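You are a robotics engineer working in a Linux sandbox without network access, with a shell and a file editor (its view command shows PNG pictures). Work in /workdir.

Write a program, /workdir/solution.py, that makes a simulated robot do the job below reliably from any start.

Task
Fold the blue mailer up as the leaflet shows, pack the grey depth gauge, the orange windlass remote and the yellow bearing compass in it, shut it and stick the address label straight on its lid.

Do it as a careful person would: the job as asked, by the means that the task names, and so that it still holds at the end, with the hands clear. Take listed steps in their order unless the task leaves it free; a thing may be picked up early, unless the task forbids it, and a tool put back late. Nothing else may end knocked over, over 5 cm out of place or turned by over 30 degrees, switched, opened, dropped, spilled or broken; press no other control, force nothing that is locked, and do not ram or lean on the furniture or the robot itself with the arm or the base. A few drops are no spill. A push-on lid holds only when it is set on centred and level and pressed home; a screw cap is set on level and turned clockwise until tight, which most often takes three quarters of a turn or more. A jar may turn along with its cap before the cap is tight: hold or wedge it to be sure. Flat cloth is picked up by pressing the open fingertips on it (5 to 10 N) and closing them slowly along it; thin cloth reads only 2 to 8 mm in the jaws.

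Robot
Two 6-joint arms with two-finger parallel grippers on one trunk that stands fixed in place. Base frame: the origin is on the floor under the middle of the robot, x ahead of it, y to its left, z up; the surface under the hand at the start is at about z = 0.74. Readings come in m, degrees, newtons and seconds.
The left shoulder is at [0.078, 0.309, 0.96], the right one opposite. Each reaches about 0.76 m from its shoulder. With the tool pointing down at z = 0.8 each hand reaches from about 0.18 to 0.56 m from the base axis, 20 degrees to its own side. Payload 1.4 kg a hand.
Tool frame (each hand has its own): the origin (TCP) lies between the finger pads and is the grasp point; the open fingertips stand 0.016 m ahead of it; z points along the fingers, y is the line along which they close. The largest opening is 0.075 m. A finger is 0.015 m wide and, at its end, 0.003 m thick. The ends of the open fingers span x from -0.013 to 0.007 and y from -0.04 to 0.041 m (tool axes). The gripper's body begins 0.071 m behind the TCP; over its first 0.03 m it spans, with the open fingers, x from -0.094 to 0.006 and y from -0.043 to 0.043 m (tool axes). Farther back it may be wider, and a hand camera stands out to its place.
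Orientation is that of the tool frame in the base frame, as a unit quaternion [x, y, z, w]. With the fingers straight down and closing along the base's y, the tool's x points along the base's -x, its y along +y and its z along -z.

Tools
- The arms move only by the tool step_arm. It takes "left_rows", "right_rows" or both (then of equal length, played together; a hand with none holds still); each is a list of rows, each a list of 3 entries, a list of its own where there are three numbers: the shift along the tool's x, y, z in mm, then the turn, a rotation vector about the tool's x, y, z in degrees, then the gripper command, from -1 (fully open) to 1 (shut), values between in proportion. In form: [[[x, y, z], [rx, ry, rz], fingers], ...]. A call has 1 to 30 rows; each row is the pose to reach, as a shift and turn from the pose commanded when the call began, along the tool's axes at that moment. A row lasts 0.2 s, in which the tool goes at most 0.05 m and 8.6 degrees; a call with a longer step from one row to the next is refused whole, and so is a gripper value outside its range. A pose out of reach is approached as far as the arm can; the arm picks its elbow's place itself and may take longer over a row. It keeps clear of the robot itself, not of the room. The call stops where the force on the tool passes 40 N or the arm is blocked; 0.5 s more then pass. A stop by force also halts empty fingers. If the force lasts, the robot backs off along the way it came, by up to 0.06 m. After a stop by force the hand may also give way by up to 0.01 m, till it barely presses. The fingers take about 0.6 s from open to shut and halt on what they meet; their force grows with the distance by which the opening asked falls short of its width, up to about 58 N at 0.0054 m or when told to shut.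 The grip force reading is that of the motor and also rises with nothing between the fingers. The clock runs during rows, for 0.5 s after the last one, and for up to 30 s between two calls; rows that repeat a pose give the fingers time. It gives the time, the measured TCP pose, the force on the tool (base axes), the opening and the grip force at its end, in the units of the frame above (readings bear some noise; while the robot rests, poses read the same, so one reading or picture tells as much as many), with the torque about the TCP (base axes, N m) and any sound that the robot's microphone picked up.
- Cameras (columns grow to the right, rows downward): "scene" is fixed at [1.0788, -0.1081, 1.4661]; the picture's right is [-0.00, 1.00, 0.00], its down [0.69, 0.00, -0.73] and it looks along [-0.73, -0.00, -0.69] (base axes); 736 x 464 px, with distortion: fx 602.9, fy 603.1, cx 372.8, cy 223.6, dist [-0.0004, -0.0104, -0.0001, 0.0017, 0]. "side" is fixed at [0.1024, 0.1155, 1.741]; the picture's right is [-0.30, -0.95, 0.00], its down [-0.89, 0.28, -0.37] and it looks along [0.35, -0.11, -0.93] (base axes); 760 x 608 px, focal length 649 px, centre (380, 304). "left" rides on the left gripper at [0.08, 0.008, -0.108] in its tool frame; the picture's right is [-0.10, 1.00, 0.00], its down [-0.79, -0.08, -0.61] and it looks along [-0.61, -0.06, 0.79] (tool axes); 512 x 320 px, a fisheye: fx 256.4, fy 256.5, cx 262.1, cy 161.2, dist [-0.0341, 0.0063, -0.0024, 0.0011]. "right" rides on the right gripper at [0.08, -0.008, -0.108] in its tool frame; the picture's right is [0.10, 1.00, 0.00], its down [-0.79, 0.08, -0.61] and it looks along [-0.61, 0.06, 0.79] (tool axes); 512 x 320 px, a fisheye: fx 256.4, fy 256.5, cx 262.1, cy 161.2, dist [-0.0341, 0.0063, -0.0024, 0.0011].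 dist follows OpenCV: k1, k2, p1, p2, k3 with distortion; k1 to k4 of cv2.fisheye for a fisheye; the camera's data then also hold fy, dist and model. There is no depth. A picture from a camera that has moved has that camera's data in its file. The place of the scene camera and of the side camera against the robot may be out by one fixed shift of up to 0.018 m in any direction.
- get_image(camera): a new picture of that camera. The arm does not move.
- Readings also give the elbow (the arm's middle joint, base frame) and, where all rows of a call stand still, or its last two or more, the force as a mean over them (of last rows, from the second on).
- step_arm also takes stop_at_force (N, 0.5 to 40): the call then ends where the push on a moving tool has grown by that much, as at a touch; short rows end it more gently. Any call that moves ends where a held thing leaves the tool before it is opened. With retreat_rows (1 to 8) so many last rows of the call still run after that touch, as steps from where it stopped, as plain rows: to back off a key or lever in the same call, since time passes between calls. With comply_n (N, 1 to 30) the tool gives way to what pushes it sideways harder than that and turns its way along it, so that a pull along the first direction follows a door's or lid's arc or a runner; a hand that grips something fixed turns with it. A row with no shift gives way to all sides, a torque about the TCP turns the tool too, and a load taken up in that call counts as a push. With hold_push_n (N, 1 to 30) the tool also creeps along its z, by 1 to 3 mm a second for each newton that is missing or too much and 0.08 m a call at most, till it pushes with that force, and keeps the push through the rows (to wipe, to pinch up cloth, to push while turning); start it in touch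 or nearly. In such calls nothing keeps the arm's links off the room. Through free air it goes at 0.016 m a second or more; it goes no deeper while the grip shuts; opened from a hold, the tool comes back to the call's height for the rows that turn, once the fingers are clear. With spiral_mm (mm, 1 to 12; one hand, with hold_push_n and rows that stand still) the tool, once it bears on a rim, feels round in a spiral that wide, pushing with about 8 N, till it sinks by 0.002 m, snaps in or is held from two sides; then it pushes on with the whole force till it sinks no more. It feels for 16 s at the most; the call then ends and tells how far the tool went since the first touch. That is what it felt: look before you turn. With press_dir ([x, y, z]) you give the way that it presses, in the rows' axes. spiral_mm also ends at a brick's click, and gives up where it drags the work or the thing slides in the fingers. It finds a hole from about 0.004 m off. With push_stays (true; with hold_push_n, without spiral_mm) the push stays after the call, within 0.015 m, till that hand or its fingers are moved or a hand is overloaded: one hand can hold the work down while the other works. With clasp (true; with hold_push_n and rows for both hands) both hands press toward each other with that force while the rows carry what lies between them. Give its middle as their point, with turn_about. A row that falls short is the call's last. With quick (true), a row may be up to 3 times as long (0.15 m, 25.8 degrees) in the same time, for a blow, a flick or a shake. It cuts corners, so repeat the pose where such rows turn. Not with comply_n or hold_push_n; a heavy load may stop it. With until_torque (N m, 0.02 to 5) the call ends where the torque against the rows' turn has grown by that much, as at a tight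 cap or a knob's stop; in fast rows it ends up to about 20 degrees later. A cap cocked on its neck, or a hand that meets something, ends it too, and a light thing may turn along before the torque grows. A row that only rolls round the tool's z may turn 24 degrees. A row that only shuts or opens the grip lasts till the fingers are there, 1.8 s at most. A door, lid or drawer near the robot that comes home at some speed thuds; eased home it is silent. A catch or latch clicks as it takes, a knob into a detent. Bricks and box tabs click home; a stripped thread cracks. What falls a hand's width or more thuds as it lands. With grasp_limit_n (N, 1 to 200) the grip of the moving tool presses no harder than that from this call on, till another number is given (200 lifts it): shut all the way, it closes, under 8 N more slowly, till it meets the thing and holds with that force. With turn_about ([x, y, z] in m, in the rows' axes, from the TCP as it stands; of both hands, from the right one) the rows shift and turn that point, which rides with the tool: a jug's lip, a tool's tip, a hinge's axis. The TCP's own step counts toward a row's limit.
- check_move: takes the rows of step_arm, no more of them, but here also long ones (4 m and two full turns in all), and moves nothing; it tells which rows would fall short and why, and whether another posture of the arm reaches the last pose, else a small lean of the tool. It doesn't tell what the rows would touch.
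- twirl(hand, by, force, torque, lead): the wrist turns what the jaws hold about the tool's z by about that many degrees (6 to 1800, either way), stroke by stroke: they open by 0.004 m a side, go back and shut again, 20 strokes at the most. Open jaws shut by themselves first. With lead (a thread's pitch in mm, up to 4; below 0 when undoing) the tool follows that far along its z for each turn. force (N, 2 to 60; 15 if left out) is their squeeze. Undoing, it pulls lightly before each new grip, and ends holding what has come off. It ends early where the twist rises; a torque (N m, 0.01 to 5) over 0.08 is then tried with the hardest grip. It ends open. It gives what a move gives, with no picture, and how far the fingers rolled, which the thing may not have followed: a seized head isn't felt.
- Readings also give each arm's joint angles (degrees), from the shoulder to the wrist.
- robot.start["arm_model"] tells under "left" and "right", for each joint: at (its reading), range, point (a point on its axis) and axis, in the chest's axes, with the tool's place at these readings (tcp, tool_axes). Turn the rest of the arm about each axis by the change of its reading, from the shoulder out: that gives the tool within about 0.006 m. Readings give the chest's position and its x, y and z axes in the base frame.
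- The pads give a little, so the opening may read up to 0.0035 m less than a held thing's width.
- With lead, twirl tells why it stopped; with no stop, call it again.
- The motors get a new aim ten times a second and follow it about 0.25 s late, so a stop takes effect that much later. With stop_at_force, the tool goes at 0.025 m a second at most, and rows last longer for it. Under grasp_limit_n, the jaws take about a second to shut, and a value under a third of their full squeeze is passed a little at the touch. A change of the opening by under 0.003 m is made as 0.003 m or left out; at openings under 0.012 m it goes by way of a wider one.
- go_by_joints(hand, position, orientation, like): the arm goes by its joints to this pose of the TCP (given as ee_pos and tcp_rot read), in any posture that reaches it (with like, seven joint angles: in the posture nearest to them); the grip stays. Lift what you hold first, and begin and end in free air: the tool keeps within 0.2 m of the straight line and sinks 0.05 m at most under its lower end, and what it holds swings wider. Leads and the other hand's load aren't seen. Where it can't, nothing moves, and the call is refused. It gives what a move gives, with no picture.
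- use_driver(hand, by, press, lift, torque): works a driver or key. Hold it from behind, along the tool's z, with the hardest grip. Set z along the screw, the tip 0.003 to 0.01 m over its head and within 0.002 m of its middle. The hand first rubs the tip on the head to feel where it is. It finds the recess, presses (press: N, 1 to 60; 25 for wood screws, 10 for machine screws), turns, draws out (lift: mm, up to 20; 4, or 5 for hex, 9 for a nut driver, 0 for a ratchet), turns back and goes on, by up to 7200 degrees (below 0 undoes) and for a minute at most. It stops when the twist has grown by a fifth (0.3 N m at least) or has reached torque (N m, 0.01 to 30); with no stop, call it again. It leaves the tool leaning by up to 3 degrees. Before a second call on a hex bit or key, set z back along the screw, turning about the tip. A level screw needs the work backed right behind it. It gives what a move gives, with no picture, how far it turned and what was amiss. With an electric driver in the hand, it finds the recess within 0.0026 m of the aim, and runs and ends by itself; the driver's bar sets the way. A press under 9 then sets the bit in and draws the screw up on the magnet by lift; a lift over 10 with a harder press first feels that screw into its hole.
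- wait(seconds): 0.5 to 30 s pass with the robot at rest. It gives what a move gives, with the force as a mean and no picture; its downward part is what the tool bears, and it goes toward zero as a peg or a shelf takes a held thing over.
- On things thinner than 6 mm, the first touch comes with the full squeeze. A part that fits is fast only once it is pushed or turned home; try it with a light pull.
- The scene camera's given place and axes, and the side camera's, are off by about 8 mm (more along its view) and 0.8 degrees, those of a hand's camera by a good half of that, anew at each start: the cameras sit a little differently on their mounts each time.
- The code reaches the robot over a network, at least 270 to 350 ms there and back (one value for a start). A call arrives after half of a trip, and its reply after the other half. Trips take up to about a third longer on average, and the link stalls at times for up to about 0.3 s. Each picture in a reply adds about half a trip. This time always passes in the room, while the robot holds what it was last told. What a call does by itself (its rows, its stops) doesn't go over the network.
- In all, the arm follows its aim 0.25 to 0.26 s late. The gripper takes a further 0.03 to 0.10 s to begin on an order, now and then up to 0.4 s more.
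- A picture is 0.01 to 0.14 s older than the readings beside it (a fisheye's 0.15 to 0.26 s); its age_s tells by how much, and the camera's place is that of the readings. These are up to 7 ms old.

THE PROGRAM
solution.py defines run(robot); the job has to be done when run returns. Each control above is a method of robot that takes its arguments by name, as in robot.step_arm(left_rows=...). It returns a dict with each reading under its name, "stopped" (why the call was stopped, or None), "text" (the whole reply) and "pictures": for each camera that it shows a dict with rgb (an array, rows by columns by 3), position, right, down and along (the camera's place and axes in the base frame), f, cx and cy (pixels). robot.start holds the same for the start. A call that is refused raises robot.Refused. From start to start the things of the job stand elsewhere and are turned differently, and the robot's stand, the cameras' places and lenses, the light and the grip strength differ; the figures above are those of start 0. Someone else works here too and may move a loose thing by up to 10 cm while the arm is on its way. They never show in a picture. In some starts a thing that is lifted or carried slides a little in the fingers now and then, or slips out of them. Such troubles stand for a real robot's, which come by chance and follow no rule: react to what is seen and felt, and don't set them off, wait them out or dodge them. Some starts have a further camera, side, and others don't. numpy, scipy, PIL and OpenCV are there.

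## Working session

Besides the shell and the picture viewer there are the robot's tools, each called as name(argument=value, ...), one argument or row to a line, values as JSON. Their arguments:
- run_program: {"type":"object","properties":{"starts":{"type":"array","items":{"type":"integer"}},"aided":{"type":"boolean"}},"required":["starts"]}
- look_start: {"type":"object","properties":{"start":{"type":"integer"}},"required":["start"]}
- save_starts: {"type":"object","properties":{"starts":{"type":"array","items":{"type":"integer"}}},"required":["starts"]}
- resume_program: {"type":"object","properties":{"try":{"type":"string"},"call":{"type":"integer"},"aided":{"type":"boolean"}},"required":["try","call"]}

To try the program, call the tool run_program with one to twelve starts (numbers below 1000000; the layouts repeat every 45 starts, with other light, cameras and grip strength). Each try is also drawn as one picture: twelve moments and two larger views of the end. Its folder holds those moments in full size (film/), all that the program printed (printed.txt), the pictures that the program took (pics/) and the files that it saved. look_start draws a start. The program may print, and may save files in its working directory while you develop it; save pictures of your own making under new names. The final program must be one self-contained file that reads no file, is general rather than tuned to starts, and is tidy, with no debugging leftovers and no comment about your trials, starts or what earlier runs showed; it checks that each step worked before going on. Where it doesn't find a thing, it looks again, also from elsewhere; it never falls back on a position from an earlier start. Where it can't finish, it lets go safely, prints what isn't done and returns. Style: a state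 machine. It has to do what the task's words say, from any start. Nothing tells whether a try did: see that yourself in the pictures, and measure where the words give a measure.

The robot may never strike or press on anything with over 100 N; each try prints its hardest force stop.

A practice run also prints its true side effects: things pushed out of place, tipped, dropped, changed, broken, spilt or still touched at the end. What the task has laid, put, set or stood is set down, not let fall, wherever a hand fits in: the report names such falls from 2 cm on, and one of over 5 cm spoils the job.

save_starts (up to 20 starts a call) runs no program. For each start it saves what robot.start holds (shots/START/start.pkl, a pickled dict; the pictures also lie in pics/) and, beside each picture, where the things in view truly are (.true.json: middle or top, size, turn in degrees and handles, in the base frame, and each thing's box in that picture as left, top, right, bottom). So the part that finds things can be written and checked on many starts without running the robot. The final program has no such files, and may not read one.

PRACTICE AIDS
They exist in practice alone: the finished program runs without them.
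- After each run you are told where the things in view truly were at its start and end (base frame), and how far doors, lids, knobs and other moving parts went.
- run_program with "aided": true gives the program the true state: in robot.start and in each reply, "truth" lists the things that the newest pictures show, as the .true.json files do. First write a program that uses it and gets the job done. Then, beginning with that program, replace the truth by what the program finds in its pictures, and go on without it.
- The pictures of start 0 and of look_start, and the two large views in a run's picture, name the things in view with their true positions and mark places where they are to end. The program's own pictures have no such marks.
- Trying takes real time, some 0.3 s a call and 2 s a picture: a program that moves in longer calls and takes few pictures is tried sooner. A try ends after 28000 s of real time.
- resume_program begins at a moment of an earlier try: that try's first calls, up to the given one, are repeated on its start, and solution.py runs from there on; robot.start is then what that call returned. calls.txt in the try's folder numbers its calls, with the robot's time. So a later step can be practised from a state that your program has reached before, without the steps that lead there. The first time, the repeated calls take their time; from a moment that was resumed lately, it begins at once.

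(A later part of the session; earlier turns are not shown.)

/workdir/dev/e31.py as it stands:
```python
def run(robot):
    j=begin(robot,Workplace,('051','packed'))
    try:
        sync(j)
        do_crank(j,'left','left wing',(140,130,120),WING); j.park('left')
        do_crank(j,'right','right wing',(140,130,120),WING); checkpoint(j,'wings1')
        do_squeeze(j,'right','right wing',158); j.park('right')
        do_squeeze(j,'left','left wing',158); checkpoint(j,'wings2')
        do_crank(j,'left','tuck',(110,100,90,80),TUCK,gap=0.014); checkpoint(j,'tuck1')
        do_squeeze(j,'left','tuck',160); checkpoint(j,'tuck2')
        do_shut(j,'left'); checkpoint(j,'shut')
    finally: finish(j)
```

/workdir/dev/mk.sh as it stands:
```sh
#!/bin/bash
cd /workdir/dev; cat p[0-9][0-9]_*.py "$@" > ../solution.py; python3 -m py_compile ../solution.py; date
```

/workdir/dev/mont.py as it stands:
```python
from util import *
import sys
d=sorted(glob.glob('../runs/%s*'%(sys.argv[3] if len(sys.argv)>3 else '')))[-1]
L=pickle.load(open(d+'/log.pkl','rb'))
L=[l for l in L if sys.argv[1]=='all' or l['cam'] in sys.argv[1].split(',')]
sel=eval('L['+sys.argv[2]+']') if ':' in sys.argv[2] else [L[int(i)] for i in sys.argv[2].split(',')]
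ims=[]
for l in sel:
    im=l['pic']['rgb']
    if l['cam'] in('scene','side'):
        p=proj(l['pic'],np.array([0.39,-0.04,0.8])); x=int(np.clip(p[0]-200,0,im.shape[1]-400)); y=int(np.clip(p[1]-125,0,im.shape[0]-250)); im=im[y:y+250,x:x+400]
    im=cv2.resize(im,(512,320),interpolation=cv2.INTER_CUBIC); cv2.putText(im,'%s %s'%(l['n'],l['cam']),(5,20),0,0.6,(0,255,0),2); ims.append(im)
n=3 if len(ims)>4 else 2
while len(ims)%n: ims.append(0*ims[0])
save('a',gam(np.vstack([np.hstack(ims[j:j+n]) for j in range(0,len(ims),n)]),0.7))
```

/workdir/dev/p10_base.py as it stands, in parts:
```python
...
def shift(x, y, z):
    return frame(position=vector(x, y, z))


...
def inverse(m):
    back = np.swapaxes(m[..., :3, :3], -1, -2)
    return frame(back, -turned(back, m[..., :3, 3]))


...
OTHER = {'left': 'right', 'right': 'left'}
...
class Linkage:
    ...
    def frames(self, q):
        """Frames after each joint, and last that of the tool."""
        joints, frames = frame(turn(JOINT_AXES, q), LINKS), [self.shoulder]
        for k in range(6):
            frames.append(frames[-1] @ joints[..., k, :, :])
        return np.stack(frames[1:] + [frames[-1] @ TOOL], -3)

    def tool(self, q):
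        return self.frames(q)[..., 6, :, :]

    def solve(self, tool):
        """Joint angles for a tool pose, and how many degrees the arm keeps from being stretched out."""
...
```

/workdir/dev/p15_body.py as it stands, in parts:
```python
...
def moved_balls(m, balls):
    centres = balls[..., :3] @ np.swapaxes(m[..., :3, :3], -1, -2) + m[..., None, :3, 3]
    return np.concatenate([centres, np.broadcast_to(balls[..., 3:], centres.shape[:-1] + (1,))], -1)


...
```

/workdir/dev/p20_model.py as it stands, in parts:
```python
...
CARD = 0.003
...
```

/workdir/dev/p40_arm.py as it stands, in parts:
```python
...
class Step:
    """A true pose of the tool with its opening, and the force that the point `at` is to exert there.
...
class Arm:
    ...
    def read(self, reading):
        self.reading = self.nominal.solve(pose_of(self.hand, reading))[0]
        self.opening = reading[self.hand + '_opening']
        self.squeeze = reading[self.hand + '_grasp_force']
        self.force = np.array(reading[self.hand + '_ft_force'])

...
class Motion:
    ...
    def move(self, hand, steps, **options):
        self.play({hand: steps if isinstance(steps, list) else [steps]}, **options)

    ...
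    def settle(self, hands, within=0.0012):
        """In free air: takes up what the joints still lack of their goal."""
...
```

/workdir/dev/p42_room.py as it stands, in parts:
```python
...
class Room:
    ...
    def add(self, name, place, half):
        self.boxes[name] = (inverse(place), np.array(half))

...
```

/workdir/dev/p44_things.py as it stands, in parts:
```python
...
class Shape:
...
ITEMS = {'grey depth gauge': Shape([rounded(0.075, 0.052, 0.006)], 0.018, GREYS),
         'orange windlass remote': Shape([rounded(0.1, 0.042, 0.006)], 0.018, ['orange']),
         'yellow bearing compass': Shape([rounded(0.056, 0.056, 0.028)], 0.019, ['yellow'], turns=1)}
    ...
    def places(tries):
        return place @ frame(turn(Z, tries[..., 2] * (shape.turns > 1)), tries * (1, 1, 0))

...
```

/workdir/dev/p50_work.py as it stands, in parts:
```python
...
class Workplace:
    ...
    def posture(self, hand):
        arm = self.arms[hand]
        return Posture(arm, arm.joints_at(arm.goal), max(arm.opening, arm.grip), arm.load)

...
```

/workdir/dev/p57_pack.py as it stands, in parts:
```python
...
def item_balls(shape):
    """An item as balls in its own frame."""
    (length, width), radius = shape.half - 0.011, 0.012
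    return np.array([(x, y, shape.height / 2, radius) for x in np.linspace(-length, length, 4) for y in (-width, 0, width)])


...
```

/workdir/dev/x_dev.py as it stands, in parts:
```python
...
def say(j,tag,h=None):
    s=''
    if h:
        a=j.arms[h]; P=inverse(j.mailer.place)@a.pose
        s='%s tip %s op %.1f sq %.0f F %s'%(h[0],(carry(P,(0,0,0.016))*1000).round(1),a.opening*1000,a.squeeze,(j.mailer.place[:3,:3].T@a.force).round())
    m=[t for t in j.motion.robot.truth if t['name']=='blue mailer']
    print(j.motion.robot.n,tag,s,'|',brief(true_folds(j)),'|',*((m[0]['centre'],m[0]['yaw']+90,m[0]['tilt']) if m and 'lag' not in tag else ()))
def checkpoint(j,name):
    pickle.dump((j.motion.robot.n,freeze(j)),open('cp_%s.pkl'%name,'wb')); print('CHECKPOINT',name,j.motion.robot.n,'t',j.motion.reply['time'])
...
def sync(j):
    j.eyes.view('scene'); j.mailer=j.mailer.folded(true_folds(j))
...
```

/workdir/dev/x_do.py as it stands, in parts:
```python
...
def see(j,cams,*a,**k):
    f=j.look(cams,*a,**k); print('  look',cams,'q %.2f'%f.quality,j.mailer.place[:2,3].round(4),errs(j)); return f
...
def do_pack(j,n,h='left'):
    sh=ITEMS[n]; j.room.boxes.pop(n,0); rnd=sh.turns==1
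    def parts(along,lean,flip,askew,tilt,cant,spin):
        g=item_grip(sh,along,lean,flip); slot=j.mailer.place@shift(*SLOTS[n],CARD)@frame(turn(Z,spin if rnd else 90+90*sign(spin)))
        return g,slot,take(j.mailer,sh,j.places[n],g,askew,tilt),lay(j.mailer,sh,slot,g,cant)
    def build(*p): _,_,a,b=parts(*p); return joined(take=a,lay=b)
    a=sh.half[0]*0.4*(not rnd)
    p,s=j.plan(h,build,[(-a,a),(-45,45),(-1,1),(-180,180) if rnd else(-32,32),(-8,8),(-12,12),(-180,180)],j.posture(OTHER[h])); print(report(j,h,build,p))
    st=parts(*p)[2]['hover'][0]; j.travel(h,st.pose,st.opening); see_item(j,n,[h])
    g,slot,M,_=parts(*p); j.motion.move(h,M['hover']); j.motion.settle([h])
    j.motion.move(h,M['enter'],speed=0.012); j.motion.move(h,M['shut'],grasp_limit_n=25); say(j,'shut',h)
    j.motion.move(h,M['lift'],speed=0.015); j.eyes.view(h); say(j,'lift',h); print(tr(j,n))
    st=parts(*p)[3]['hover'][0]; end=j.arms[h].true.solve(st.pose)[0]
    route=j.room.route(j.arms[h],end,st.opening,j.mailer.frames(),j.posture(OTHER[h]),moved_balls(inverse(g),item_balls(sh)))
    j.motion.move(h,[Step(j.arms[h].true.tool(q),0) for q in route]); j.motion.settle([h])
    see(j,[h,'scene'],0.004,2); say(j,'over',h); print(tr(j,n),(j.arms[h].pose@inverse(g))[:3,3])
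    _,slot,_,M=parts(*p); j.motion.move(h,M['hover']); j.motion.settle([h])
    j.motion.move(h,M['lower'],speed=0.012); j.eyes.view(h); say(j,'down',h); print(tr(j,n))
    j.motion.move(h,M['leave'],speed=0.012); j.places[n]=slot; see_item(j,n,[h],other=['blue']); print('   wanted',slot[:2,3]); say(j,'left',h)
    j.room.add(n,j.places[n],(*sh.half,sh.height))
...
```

View /workdir/runs/052_start14/film.png

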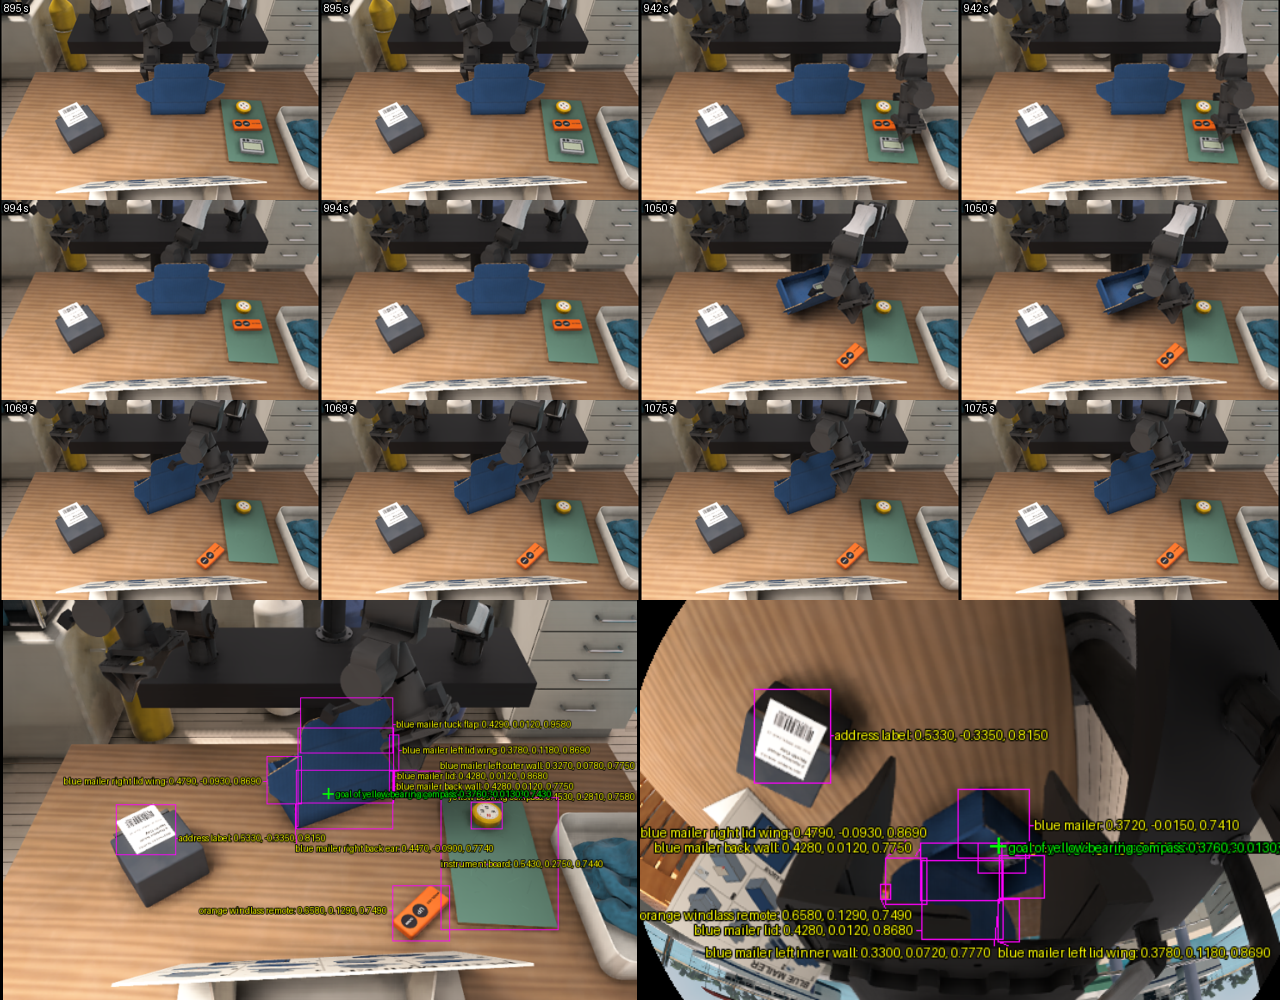

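```bash
cd /workdir/runs; wc -l 05[012]*/calls.txt; head -5 052*/calls.txt | cut -c1-250; tail -4 052*/calls.txt | cut -c1-250; echo; head -3 051*/calls.txt | cut -c1-250; sed -n '404,412p' 051*/calls.txt | cut -c1-200; tail -3 051*/calls.txt | cut -c1-200; diff <(cut -c1-200 051*/calls.txt) <(cut -c1-200 052*/calls.txt) | head -20
```

```text
  405 050_start14/calls.txt
  521 051_start14/calls.txt
  523 052_start14/calls.txt
 1449 total
1 0.2 s get_image
2 0.6 s get_image
3 4.9 s step_arm
4 5.2 s get_image
5 5.7 s get_image
520 1067.8 s step_arm
521 1068.1 s get_image
522 1068.6 s get_image
523 1074.3 s step_arm

1 0.2 s get_image
2 0.6 s get_image
3 4.9 s step_arm
404 895.1 s get_image
405 895.6 s get_image
406 896.0 s get_image
407 901.7 s step_arm
408 905.4 s step_arm
409 905.7 s get_image
410 906.1 s get_image
411 906.6 s get_image
412 912.5 s step_arm
519 1077.8 s get_image
520 1080.6 s step_arm
521 1080.9 s get_image
488,521c488,523
< 488 1028.0 s step_arm
< 489 1031.8 s step_arm
< 490 1032.8 s step_arm
< 491 1033.1 s get_image
< 492 1033.6 s get_image
< 493 1034.8 s step_arm
< 494 1037.7 s step_arm
< 495 1038.0 s get_image
< 496 1040.7 s step_arm
< 497 1041.0 s get_image
< 498 1049.8 s step_arm
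< 499 1050.8 s step_arm
< 500 1051.1 s get_image
< 501 1052.4 s step_arm
< 502 1053.4 s step_arm
< 503 1054.4 s step_arm
< 504 1056.2 s step_arm
< 505 1058.4 s step_arm
< 506 1060.0 s step_arm
```

```bash
cd /workdir/runs; sed -n '480,492p' 051*/calls.txt; echo; sed -n '480,492p' 052*/calls.txt; cat 051*/printed.txt | cut -c1-220 | sed -n '20,75p'
```

```text
480 1011.5 s step_arm
481 1012.5 s step_arm
482 1012.8 s get_image
483 1014.1 s step_arm
484 1015.7 s step_arm
485 1017.9 s step_arm
486 1019.5 s step_arm
487 1019.8 s get_image
488 1028.0 s step_arm
489 1031.8 s step_arm
490 1032.8 s step_arm
491 1033.1 s get_image
492 1033.6 s get_image

480 1011.5 s step_arm
481 1012.5 s step_arm
482 1012.8 s get_image
483 1014.1 s step_arm
484 1015.7 s step_arm
485 1017.9 s step_arm
486 1019.5 s step_arm
487 1019.8 s get_image
488 1025.1 s step_arm
489 1027.3 s step_arm
490 1028.5 s step_arm
491 1028.8 s get_image
492 1029.3 s get_image
pressed gauge [0.622, 0.27, 0.758] yaw -95 tilt 0
442  l tip [217.4 261.5  24.3] op 0.0 sq 46 F [-0. -0.  9.] | LbackE=90 Louter=90 Ltop=77 Linner=103 LfrontE=90 back=89 | [0.41, 0.032, 0.741] 1.0 0
  drag gauge [0.617, 0.271, 0.758] yaw -92 tilt 0 lag [ 9. -1.  5.] 2.0 [ 4.6 -0.1  4.8]
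  drag gauge [0.616, 0.271, 0.758] yaw -92 tilt 0 lag [ 7. -0.  6.] 1.0 [ 2.9 -0.5  4.1]
  drag gauge [0.612, 0.272, 0.765] yaw -91 tilt 17 lag [ 9. -1.  5.] 2.0 [ 2.5 -0.2  5.9]
  drag gauge [0.616, 0.271, 0.758] yaw -91 tilt 0 lag [25. -1. 17.] 6.0 [2.7 0.3 3.6]
  item 0.64 [0.603 0.272] 88 gauge [0.617, 0.271, 0.758] yaw -92 tilt 0
[ -0.006 -34.003   0.245 -20.22   -0.654  10.988 -64.661] [0.8 2.  2.  0.8 1.9 0.8 1.8]
  item 0.66 [0.604 0.268] 88 gauge [0.617, 0.271, 0.758] yaw -92 tilt 0
464 shut l tip [211.  231.8  13.2] op 54.3 sq 21 F [ 2. -1.  1.] | LbackE=90 Louter=90 Linner=103 Ltop=77 back=89 LfrontE=90 | [0.41, 0.032, 0.741] 1.0 0
466 lift l tip [201.8 215.8  50.4] op 54.3 sq 22 F [ 1. -0. -1.] | LbackE=90 Ltop=77 Louter=90 Linner=103 back=89 LfrontE=90 | [0.41, 0.032, 0.741] 1.0 0
gauge [0.606, 0.259, 0.793] yaw -105 tilt 1
  look ['left', 'scene'] q 0.62 [0.398 0.03 ] tuck 2/0
473 over l tip [  4.7  48.  107.6] op 54.3 sq 21 F [ 1. -1. -1.] | Ltop=77 Linner=103 Louter=90 LfrontE=90 LbackE=90 front=89 back=89 | [0.41, 0.032, 0.741] 1.0 0
gauge [0.421, 0.081, 0.849] yaw -172 tilt 12 [0.403 0.08  0.839]
476 down l tip [ 4.4 49.3 13.3] op 53.6 sq 22 F [-1. -0.  3.] | Linner=103 Louter=90 LfrontE=90 LbackE=90 Ltop=77 front=89 back=89 Rinner=96 | [0.41, 0.032, 0.741] 1.0 0
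gauge [0.42, 0.081, 0.757] yaw -173 tilt 12
  item 0.43 [0.401 0.081] 8 gauge [0.42, 0.081, 0.752] yaw -174 tilt 0
   wanted [0.409 0.081]
478 left l tip [ 7.1 47.9 99.9] op 56.6 sq 0 F [-0.  0. -0.] | Ltop=77 Linner=103 Louter=90 LfrontE=90 LbackE=90 front=89 back=89 | [0.41, 0.032, 0.741] 1.0 0
[  0.02  -41.688   0.391  -1.903   0.216  12.    -60.948] [1.2 2.  2.  0.6 1.9 1.1 4.1]
  item 0.39 [0.525 0.274] 90 remote [0.538, 0.275, 0.758] yaw -90 tilt 0
485 shut l tip [134.2 265.8  20.2] op 41.0 sq 23 F [ 0.  0. -1.] | LbackE=90 Louter=90 Linner=103 Ltop=77 LfrontE=90 back=89 | [0.41, 0.032, 0.741] 1.0 0
487 lift l tip [131.1 244.7  53.3] op 41.0 sq 23 F [-0.  0. -1.] | LbackE=90 Ltop=77 Louter=90 Linner=103 LfrontE=90 back=89 | [0.41, 0.032, 0.741] 1.0 0
remote [0.535, 0.257, 0.791] yaw -92 tilt 1
  look ['left', 'scene'] q 0.69 [0.397 0.032] tuck 2/0
492 over l tip [ 25.2  -7.1 106.7] op 41.0 sq 22 F [-0.  0. -1.] | back=89 Rtop=84 front=89 Rinner=96 Ltop=77 RbackE=90 Router=90 | [0.41, 0.032, 0.741] 1.0 0
remote [0.413, 0.026, 0.843] yaw -180 tilt 12 [0.398 0.027 0.838]
495 down l tip [28.3 -6.  20. ] op 41.0 sq 22 F [-1.  0.  5.] | back=89 front=89 Rinner=96 RbackE=90 Router=90 Rtop=84 Linner=103 LbackE=90 Louter=90 | [0.41, 0.032, 0.741] 1.0 0
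remote [0.417, 0.028, 0.759] yaw -179 tilt 13
  item 0.55 [0.399 0.027] -1 remote [0.416, 0.029, 0.752] yaw -179 tilt 0
   wanted [0.403 0.03 ]
497 left l tip [27.6 -3.2 99.9] op 47.1 sq 0 F [-0. -0.  1.] | back=89 Rtop=84 front=89 Ltop=77 Rinner=96 RbackE=90 Router=90 | [0.41, 0.032, 0.741] 1.0 0
[  0.    -24.098   0.723 -11.923  -0.208   8.96  -93.614] [5.  2.  2.  0.9 1.9 0.6 2.4]
  item 0.61 [0.437 0.28 ] 0 compass [0.453, 0.281, 0.758] yaw -94 tilt 0
505 shut l tip [ 50.8 246.1  18. ] op 54.3 sq 23 F [ 0. -1.  0.] | LbackE=90 Louter=90 Linner=103 Ltop=77 LfrontE=90 back=89 front=89 | [0.41, 0.032, 0.741] 1.0 0
507 lift l tip [ 34.9 248.8  57.6] op 54.3 sq 23 F [ 1. -1. -1.] | Ltop=77 Louter=90 LbackE=90 Linner=103 LfrontE=90 back=89 front=89 | [0.41, 0.032, 0.741] 1.0 0
compass [0.437, 0.281, 0.797] yaw -94 tilt 1
  look ['left', 'scene'] q 0.56 [0.399 0.031] tuck 2/0
513 over l tip [ -1.6 -61.7 105.9] op 54.3 sq 23 F [-1.  1. -1.] | Rtop=84 Rinner=96 Router=90 RfrontE=90 RbackE=90 front=89 back=89 | [0.41, 0.032, 0.741] 1.0 0
compass [0.41, -0.028, 0.844] yaw -175 tilt 9 [ 0.4   -0.026  0.838]
519 down l tip [  4.4 -61.   16.3] op 54.3 sq 22 F [ 1. -0.  5.] | Rinner=96 Router=90 RbackE=90 Rtop=84 back=89 front=89 Linner=103 LbackE=90 | [0.41, 0.032, 0.741] 1.0 0
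compass [0.416, -0.028, 0.756] yaw -175 tilt 8
  item 0.71 [ 0.405 -0.031] -93 compass [0.417, -0.028, 0.752] yaw -175 tilt 0
   wanted [ 0.408 -0.025]
521 left l tip [  3.5 -63.4 100. ] op 60.4 sq 0 F [-1. -0.  0.] | Rtop=84 Rinner=96 Router=90 RbackE=90 RfrontE=90 back=89 front=89 | [0.41, 0.032, 0.741] 1.0 0
CHECKPOINT packed 521 t 1080.6
```

```bash
cd /workdir/dev; python3 - <<'E'
s=open('x_do.py').read()
old=s[s.index("    st=parts(*p)[3]['hover'][0]; end="):s.index("    see(j,[h,'scene'],0.004,2); say(j,'over',h)")]
new='''    st=parts(*p)[3]['hover'][0]; end=j.arms[h].true.solve(st.pose)[0]
    for k in range(3):
        route=j.room.route(j.arms[h],end,st.opening,j.mailer.frames(),j.posture(OTHER[h]),moved_balls(inverse(g),item_balls(sh)))
        try: j.motion.move(h,[Step(j.arms[h].true.tool(q),0) for q in route]); j.motion.settle([h]); break
        except Setback as e: say(j,'carry stop %s'%e,h)
'''
s=s.replace(old,new); open('x_do.py','w').write(s)
s=open('e31.py').read()
s=s.replace("('051','packed')","('051',478)").replace("        sync(j)\n","""        n='grey depth gauge'; j.places[n]=j.mailer.place@shift(.004,.051,CARD); j.room.add(n,j.places[n],(*ITEMS[n].half,.018))
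        for n in list(ITEMS)[1:]: do_pack(j,n)
        sync(j); checkpoint(j,'packed')
""")
open('e31.py','w').write(s)
E
./mk.sh x_dev.py x_do.py e31.py
```

```text
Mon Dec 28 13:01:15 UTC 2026
```

resume_program(
  try="052_start14",
  call=478,
  aided=true,
)

```text
start 14: the program crashed; ended at 1272 s after 123 calls; force stops 0; side effects: none; picture: runs/053_start14/film.png
truly, at the start (base frame, m): blue mailer middle [0.394, -0.033, 0.741], turned -76.0 degrees; grey depth gauge middle [0.628, 0.269, 0.758], turned -97.0 degrees; blue mailer inside top [0.397, -0.032, 0.743], turned -76.0 degrees; orange windlass remote middle [0.538, 0.275, 0.758], turned -90.0 degrees; yellow bearing compass middle [0.454, 0.281, 0.758], turned -94.0 degrees; address label middle [0.533, -0.335, 0.815], turned -53.0 degrees; blue mailer front wall middle [0.302, -0.057, 0.741], turned to 0.0 degrees (shut 90.0, open 0.0); blue mailer right front ear middle [0.334, -0.18, 0.741], turned to -0.0 degrees (shut 90.0, open 0.0); blue mailer right outer wall middle [0.427, -0.166, 0.741], turned to 0.0 degrees (shut 90.0, open 0.0); blue mailer right wall top middle [0.436, -0.202, 0.741], turned to 0.0 degrees (shut 90.0, open 0.0); blue mailer right inner wall middle [0.445, -0.237, 0.741], turned to 0.0 degrees (shut 90.0, open 0.0); blue mailer left front ear middle [0.271, 0.067, 0.741], turned to -0.0 degrees (shut 90.0, open 0.0); blue mailer right back ear middle [0.516, -0.134, 0.741], turned to 0.0 degrees (shut 90.0, open 0.0); blue mailer back wall middle [0.486, -0.01, 0.741], turned to -0.0 degrees (shut 90.0, open 0.0); blue mailer left outer wall middle [0.36, 0.099, 0.741], turned to 0.0 degrees (shut 90.0, open 0.0); blue mailer left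 wall top middle [0.351, 0.135, 0.741], turned to 0.0 degrees (shut 90.0, open 0.0)
truly, at the end (base frame, m): blue mailer middle [0.451, 0.058, 0.741], turned -110.0 degrees; grey depth gauge middle [0.478, 0.103, 0.752], turned 164.0 degrees; blue mailer inside top [0.455, 0.057, 0.743], turned -110.0 degrees; orange windlass remote middle [0.451, 0.054, 0.752], turned 160.0 degrees; yellow bearing compass middle [0.435, 0.001, 0.752], turned 102.0 degrees; address label middle [0.533, -0.335, 0.815], turned -53.0 degrees; blue mailer tuck flap middle [0.514, 0.036, 0.958], turned to -1.0 degrees (shut 90.0, open 0.0); blue mailer lid middle [0.511, 0.037, 0.868], turned to -0.8 degrees (shut 90.0, open 0.0); blue mailer left lid wing middle [0.551, 0.147, 0.869], turned to -1.3 degrees (shut 90.0, open 0.0); blue mailer right lid wing middle [0.456, -0.046, 0.87], turned to 80.4 degrees (shut 90.0, open 0.0); blue mailer left wall top middle [0.484, 0.153, 0.809], turned to 76.5 degrees (shut 90.0, open 0.0); blue mailer back wall middle [0.509, 0.038, 0.775], turned to 89.1 degrees (shut 90.0, open 0.0); blue mailer right wall top middle [0.417, -0.036, 0.809], turned to 83.7 degrees (shut 90.0, open 0.0); blue mailer left back ear middle [0.517, 0.141, 0.774], turned to 89.6 degrees (shut 90.0, open 0.0); blue mailer left inner wall middle [0.483, 0.149, 0.777], turned to 102.7 degrees (shut 90.0, open 0.0); blue mailer left outer wall middle [0.486, 0.156, 0.775], turned to 89.7 degrees (shut 90.0, open 0.0)
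truly, parts that move: blue mailer front wall turns from 90 (shut) to 0 (open) degrees: 0 at the start, 0 to 89.4 on the way, 89.4 at the end; blue mailer right front ear turns from 90 (shut) to 0 (open) degrees: -0 at the start, -0 to 89.5 on the way, 89.5 at the end; blue mailer right outer wall turns from 90 (shut) to 0 (open) degrees: 0 at the start, 0 to 89.6 on the way, 89.6 at the end; blue mailer right wall top turns from 90 (shut) to 0 (open) degrees: 0 at the start, 0 to 83.8 on the way, 83.7 at the end; blue mailer right inner wall turns from 90 (shut) to 0 (open) degrees: 0 at the start, 0 to 95.6 on the way, 95.6 at the end; blue mailer left front ear turns from 90 (shut) to 0 (open) degrees: -0 at the start, -0 to 89.6 on the way, 89.6 at the end; blue mailer right back ear turns from 90 (shut) to 0 (open) degrees: 0 at the start, 0 to 89.5 on the way, 89.5 at the end; blue mailer back wall turns from 90 (shut) to 0 (open) degrees: -0 at the start, -0 to 90.3 on the way, 89.1 at the end
=99] lag 3.2 boost 0.83 l tip [ 44.6  89.3 126.5] op 44.1 sq 0 F [ 1.  0. -0.] | Ltop=77 Linner=103 Louter=90 back=90 front=89 Rwing=81 |
591 sq [Lwing=119] lag 4.7 boost 0.71 l tip [ 45.9  74.7 127.2] op 39.9 sq 0 F [ 1.  1. -0.] | Ltop=77 Linner=103 Louter=90 back=90 front=89 Rwing=81 Rtop=84 |
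593 sq [Lwing=138] lag 4.9 boost 0.70 l tip [ 51.   64.1 128.9] op 31.2 sq 0 F [-1.  0. -1.] | Ltop=77 Linner=103 Louter=90 back=90 front=89 Rwing=81 Rtop=84 |
595 sq [Lwing=158] lag 3.3 boost 0.97 l tip [ 56.9  58.4 127.3] op 20.1 sq 0 F [-1.  1.  0.] | Ltop=77 Linner=103 Louter=90 back=90 front=89 Rwing=80 Rtop=84 |
  look ['left', 'scene'] q 0.44 [0.425 0.058] left wing 94/-2 lid 0/-1 back 88/90
599 squeezed  | Lwing=-2 Ltop=76 Louter=90 Linner=103 back=90 front=89 Rwing=80 | [0.441, 0.059, 0.741] -14.0 0
CHECKPOINT wings2 599 t 1257.7
  crank tuck 110 [-0.019  0.015 67.149  0.899] [-0.9 -3.  -3.  -3.  -3.  -3.   1.4 -1. ]
  crank tuck 100 [-0.019  0.041 59.55   0.89 ] [-0.4 -3.  -3.  -3.  -3.  -3.   2.2  0.5]
  crank tuck 90 [-0.026  0.05  48.526  0.632] [-0.  -3.  -3.  -3.  -3.  -3.   0.3  2. ]
  crank tuck 80 [-0.025  0.05  51.309  0.571] [ 0.   2.   2.   2.   2.  -0.   0.3  2. ]
  !! 601 None ['left hand out of reach, approached as far as the arm can: row 2 (row 2: joint 4 at its end (1 is at the shoulder); short by 0.007 m and 4.0 degrees)', "left joints allow a turn about the tool's z of: [0.0, -30.0]"]
Traceback (most recent call last):
  File "solution.py", line 1913, in run
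    do_crank(j,'left','tuck',(110,100,90,80),TUCK,gap=0.014); checkpoint(j,'tuck1')
    ~~~~~~~~^^^^^^^^^^^^^^^^^^^^^^^^^^^^^^^^^^^^^^^^^^^^^^^^
  File "solution.py", line 1878, in do_crank
    M=arrive(j,h,lambda:build(*p),folds={name:3,'lid':3})
  File "solution.py", line 1708, in arrive
    s=make()['hover'][0]; j.travel(h,s.pose,s.opening); see(j,[h],**k); M=make()
                          ~~~~~~~~^^^^^^^^^^^^^^^^^^^^
  File "solution.py", line 1167, in travel
    self.motion.settle([hand])
    ~~~~~~~~~~~~~~~~~~^^^^^^^^
  File "solution.py", line 765, in settle
    self.play(paths)
    ~~~~~~~~~^^^^^^^
  File "solution.py", line 730, in play
    raise Setback(self.reply['stopped'] or 'the arm fell short of a pose')
<run_path>.Setback: the arm fell short of a pose
```

```bash
cd /workdir/runs; cat 053*/printed.txt | cut -c1-230 | sed -n '1,62p'; cd ../dev; python3 mont.py all 14:41 053
```

```text
[  -0.02   -23.304    1.       0.222    0.036   12.    -132.379] [1.6 2.  2.  0.  1.9 1.1 4.1]
  item 0.49 [0.527 0.275] 90 remote [0.538, 0.275, 0.758] yaw -90 tilt 0
486 shut l tip [132.7 231.2  16.2] op 41.4 sq 23 F [-1. -0.  1.] | LbackE=90 Louter=90 Linner=103 Ltop=77 back=89 front=89 | [0.41, 0.032, 0.741] 1.0 0
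488 lift l tip [131.2 216.3  58.1] op 41.4 sq 22 F [ 0.  1. -2.] | LbackE=90 Ltop=77 Louter=90 Linner=103 back=89 | [0.41, 0.032, 0.741] 1.0 0
remote [0.536, 0.263, 0.799] yaw -90 tilt 1
  look ['left', 'scene'] q 0.65 [0.398 0.031] tuck 2/0
494 over l tip [-13.3  -5.2 105.6] op 41.4 sq 23 F [-0.  2. -1.] | front=89 Rtop=84 back=89 Ltop=77 Rinner=96 RfrontE=90 Router=90 Linner=103 | [0.41, 0.032, 0.741] 1.0 0
remote [0.409, 0.027, 0.845] yaw -179 tilt 12 [0.399 0.027 0.838]
497 down l tip [-12.   -5.7  15.5] op 41.4 sq 23 F [-1.  1.  6.] | front=89 back=89 Rinner=96 RfrontE=90 Router=90 Rtop=84 Linner=103 Louter=90 Ltop=77 | [0.41, 0.032, 0.741] 1.0 0
remote [0.41, 0.026, 0.756] yaw -179 tilt 12
  item 0.50 [0.399 0.024] 0 remote [0.41, 0.028, 0.752] yaw -179 tilt 0
   wanted [0.404 0.029]
499 left l tip [-11.1  -4.2  96.9] op 46.4 sq 0 F [ 0.  1. -2.] | front=89 Rtop=84 back=89 Ltop=77 Rinner=96 RfrontE=90 Router=90 Linner=103 Louter=90 | [0.41, 0.032, 0.741] 1.0 0
[  0.    -23.639   0.727  54.998   1.325   8.226 -90.689] [5.5 2.  2.  0.7 2.  0.6 2.4]
  item 0.59 [0.44  0.278] 0 compass [0.453, 0.281, 0.758] yaw -94 tilt 0
508 shut l tip [ 47.2 251.4  16.4] op 54.3 sq 21 F [-1.  0.  0.] | Louter=90 Linner=103 Ltop=77 back=89 front=89 | [0.41, 0.032, 0.741] 1.0 0
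510 lift l tip [ 41.3 241.2  57.1] op 54.3 sq 22 F [ 0. -1. -1.] | Ltop=77 Louter=90 Linner=103 back=89 front=89 | [0.41, 0.032, 0.741] 1.0 0
compass [0.445, 0.273, 0.798] yaw -93 tilt 0
  look ['left', 'scene'] q 0.54 [0.396 0.032] tuck 2/0
517 over l tip [  2.7 -61.7 103.9] op 54.3 sq 22 F [ 2. -1. -1.] | Rtop=84 Rinner=96 Router=90 RfrontE=90 RbackE=90 front=89 back=89 | [0.41, 0.032, 0.741] 1.0 0
compass [0.411, -0.029, 0.845] yaw 122 tilt 7 [ 0.401 -0.024  0.836]
520 down l tip [  2.2 -59.3  13.4] op 54.3 sq 23 F [-1.  0.  4.] | Rinner=96 Router=90 RfrontE=90 RbackE=90 Rtop=84 front=89 back=89 Linner=103 | [0.41, 0.032, 0.741] 1.0 0
compass [0.411, -0.026, 0.755] yaw 122 tilt 6
  item 0.69 [ 0.4   -0.028] -90 compass [0.413, -0.027, 0.752] yaw 123 tilt 0
   wanted [ 0.405 -0.024]
522 left l tip [  2.2 -63.2  98.2] op 60.4 sq 0 F [ 0. -1. -0.] | Rtop=84 Rinner=96 Router=90 RbackE=90 RfrontE=90 back=89 front=89 | [0.408, 0.031, 0.741] 1.0 0
CHECKPOINT packed 523 t 1079.6
  crank left wing 140 [  0.201   0.042 -30.446  -0.404] [1.2 2.  2.  2.  2.  1.6 1.6 1.8]
  look ['left'] q 0.32 [0.394 0.03 ] left wing 3/-1 lid -3/-0
538 top l tip [ 35.9  57.9 142.7] op 0.0 sq 41 F [ 0.  0. -0.] | Lwing=-2 Ltop=77 Linner=103 Louter=90 back=89 front=89 Rtop=84 Rinner=96 | [0.411, 0.027, 0.741] -2.0 0
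  look ['left', 'scene'] q 0.51 [0.397 0.025] left wing 81/-2
542 cranked  | Lwing=-2 Ltop=77 LfrontE=90 Linner=103 Louter=90 front=89 back=89 Rtop=84 | [0.411, 0.027, 0.741] -2.0 0
  crank right wing 140 [ 0.163  0.032 32.857  0.249] [0.5 2.  2.  2.  2.  0.5 0.5 1.1]
  look ['right'] q 0.62 [0.4   0.029] left wing 81/-2
554 top r tip [ 42.9 -67.7 104.8] op 2.3 sq 60 F [0. 0. 0.] | Rwing=126 Rtop=84 Rinner=96 Router=90 back=89 front=89 Ltop=77 Linner=103 | [0.435, 0.041, 0.741] -15.0 0
  look ['right', 'scene'] q 0.16 [0.402 0.029] right wing 77/65
558 cranked  | Rwing=65 Rtop=84 Router=90 Rinner=96 RfrontE=90 lid=-2 front=89 back=89 Ltop=77 | [0.436, 0.04, 0.741] -16.0 0
CHECKPOINT wings1 558 t 1171.0
  squeeze right wing [ 0.191  0.041 40.679  6.052 -0.101] [0.9 2.  2.  2.  2.  1.7 2. ]
  look ['right'] q 0.30 [0.401 0.031] right wing 74/65 back 88/89 left wing 81/-1
568 sq [Rwing=95 lid=-2] lag 3.5 boost 0.51 r tip [ 48.7 -87.9 128.2] op 44.1 sq 0 F [ 0. -0.  0.] | Rwing=89 Rtop=84 Rinner=96 Router=90 back=89 front=89 Ltop=77 |
570 sq [Rwing=116 lid=-2] lag 3.8 boost 0.59 r tip [ 50.8 -73.4 128.6] op 41.0 sq 0 F [-1. -0.  0.] | Rwing=107 Rtop=84 Rinner=96 Router=90 back=89 front=89 Ltop=77 |
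572 sq [Rwing=137 lid=-2] lag 2.2 boost 0.69 r tip [ 55.5 -63.2 128.1] op 32.3 sq 0 F [-1. -2. -0.] | Rwing=117 Rtop=84 Rinner=96 Router=90 back=90 front=89 Ltop=77 |
574 sq [Rwing=158 lid=-2] lag 1.3 boost 0.93 r tip [ 60.8 -57.4 127.1] op 20.1 sq 2 F [-2. -1.  1.] | Rwing=136 lid=2 Rtop=84 Rinner=96 Router=90 back=90 front=89 Ltop=77 |
  look ['right', 'scene'] q 0.21 [0.41  0.045] lid -1/1 back 88/90 left wing 81/-1
578 squeezed  | Rwing=81 Rtop=84 Router=90 Rinner=96 back=90 front=89 | [0.44, 0.059, 0.741] -14.0 0
  squeeze left wing [  0.19    0.04  -36.852   0.      0.659] [1.6 2.  2.  2.  2.  1.9 2. ]
  look ['left'] q 0.00 [0.41  0.046] left wing 80/-1 back 88/90
589 sq [Lwing=99] lag 3.2 boost 0.83 l tip [ 44.6  89.3 126.5] op 44.1 sq 0 F [ 1.  0. -0.] | Ltop=77 Linner=103 Louter=90 back=90 front=89 Rwing=81 |
591 sq [Lwing=119] lag 4.7 boost 0.71 l tip [ 45.9  74.7 127.2] op 39.9 sq 0 F [ 1.  1. -0.] | Ltop=77 Linner=103 Louter=90 back=90 front=89 Rwing=81 Rtop=84 |
593 sq [Lwing=138] lag 4.9 boost 0.70 l tip [ 51.   64.1 128.9] op 31.2 sq 0 F [-1.  0. -1.] | Ltop=77 Linner=103 Louter=90 back=90 front=89 Rwing=81 Rtop=84 |
595 sq [Lwing=158] lag 3.3 boost 0.97 l tip [ 56.9  58.4 127.3] op 20.1 sq 0 F [-1.  1.  0.] | Ltop=77 Linner=103 Louter=90 back=90 front=89 Rwing=80 Rtop=84 |
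  look ['left', 'scene'] q 0.44 [0.425 0.058] left wing 94/-2 lid 0/-1 back 88/90
599 squeezed  | Lwing=-2 Ltop=76 Louter=90 Linner=103 back=90 front=89 Rwing=80 | [0.441, 0.059, 0.741] -14.0 0
CHECKPOINT wings2 599 t 1257.7
  crank tuck 110 [-0.019  0.015 67.149  0.899] [-0.9 -3.  -3.  -3.  -3.  -3.   1.4 -1. ]
  crank tuck 100 [-0.019  0.041 59.55   0.89 ] [-0.4 -3.  -3.  -3.  -3.  -3.   2.2  0.5]
  crank tuck 90 [-0.026  0.05  48.526  0.632] [-0.  -3.  -3.  -3.  -3.  -3.   0.3  2. ]
  crank tuck 80 [-0.025  0.05  51.309  0.571] [ 0.   2.   2.   2.   2.  -0.   0.3  2. ]
  !! 601 None ['left hand out of reach, approached as far as the arm can: row 2 (row 2: joint 4 at its end (1 is at the shoulder); short by 0.007 m and 4.0 degrees)', "left joints allow a turn about the tool's z of: [0.0, -30.0]"]
Traceback (most recent call last):
```

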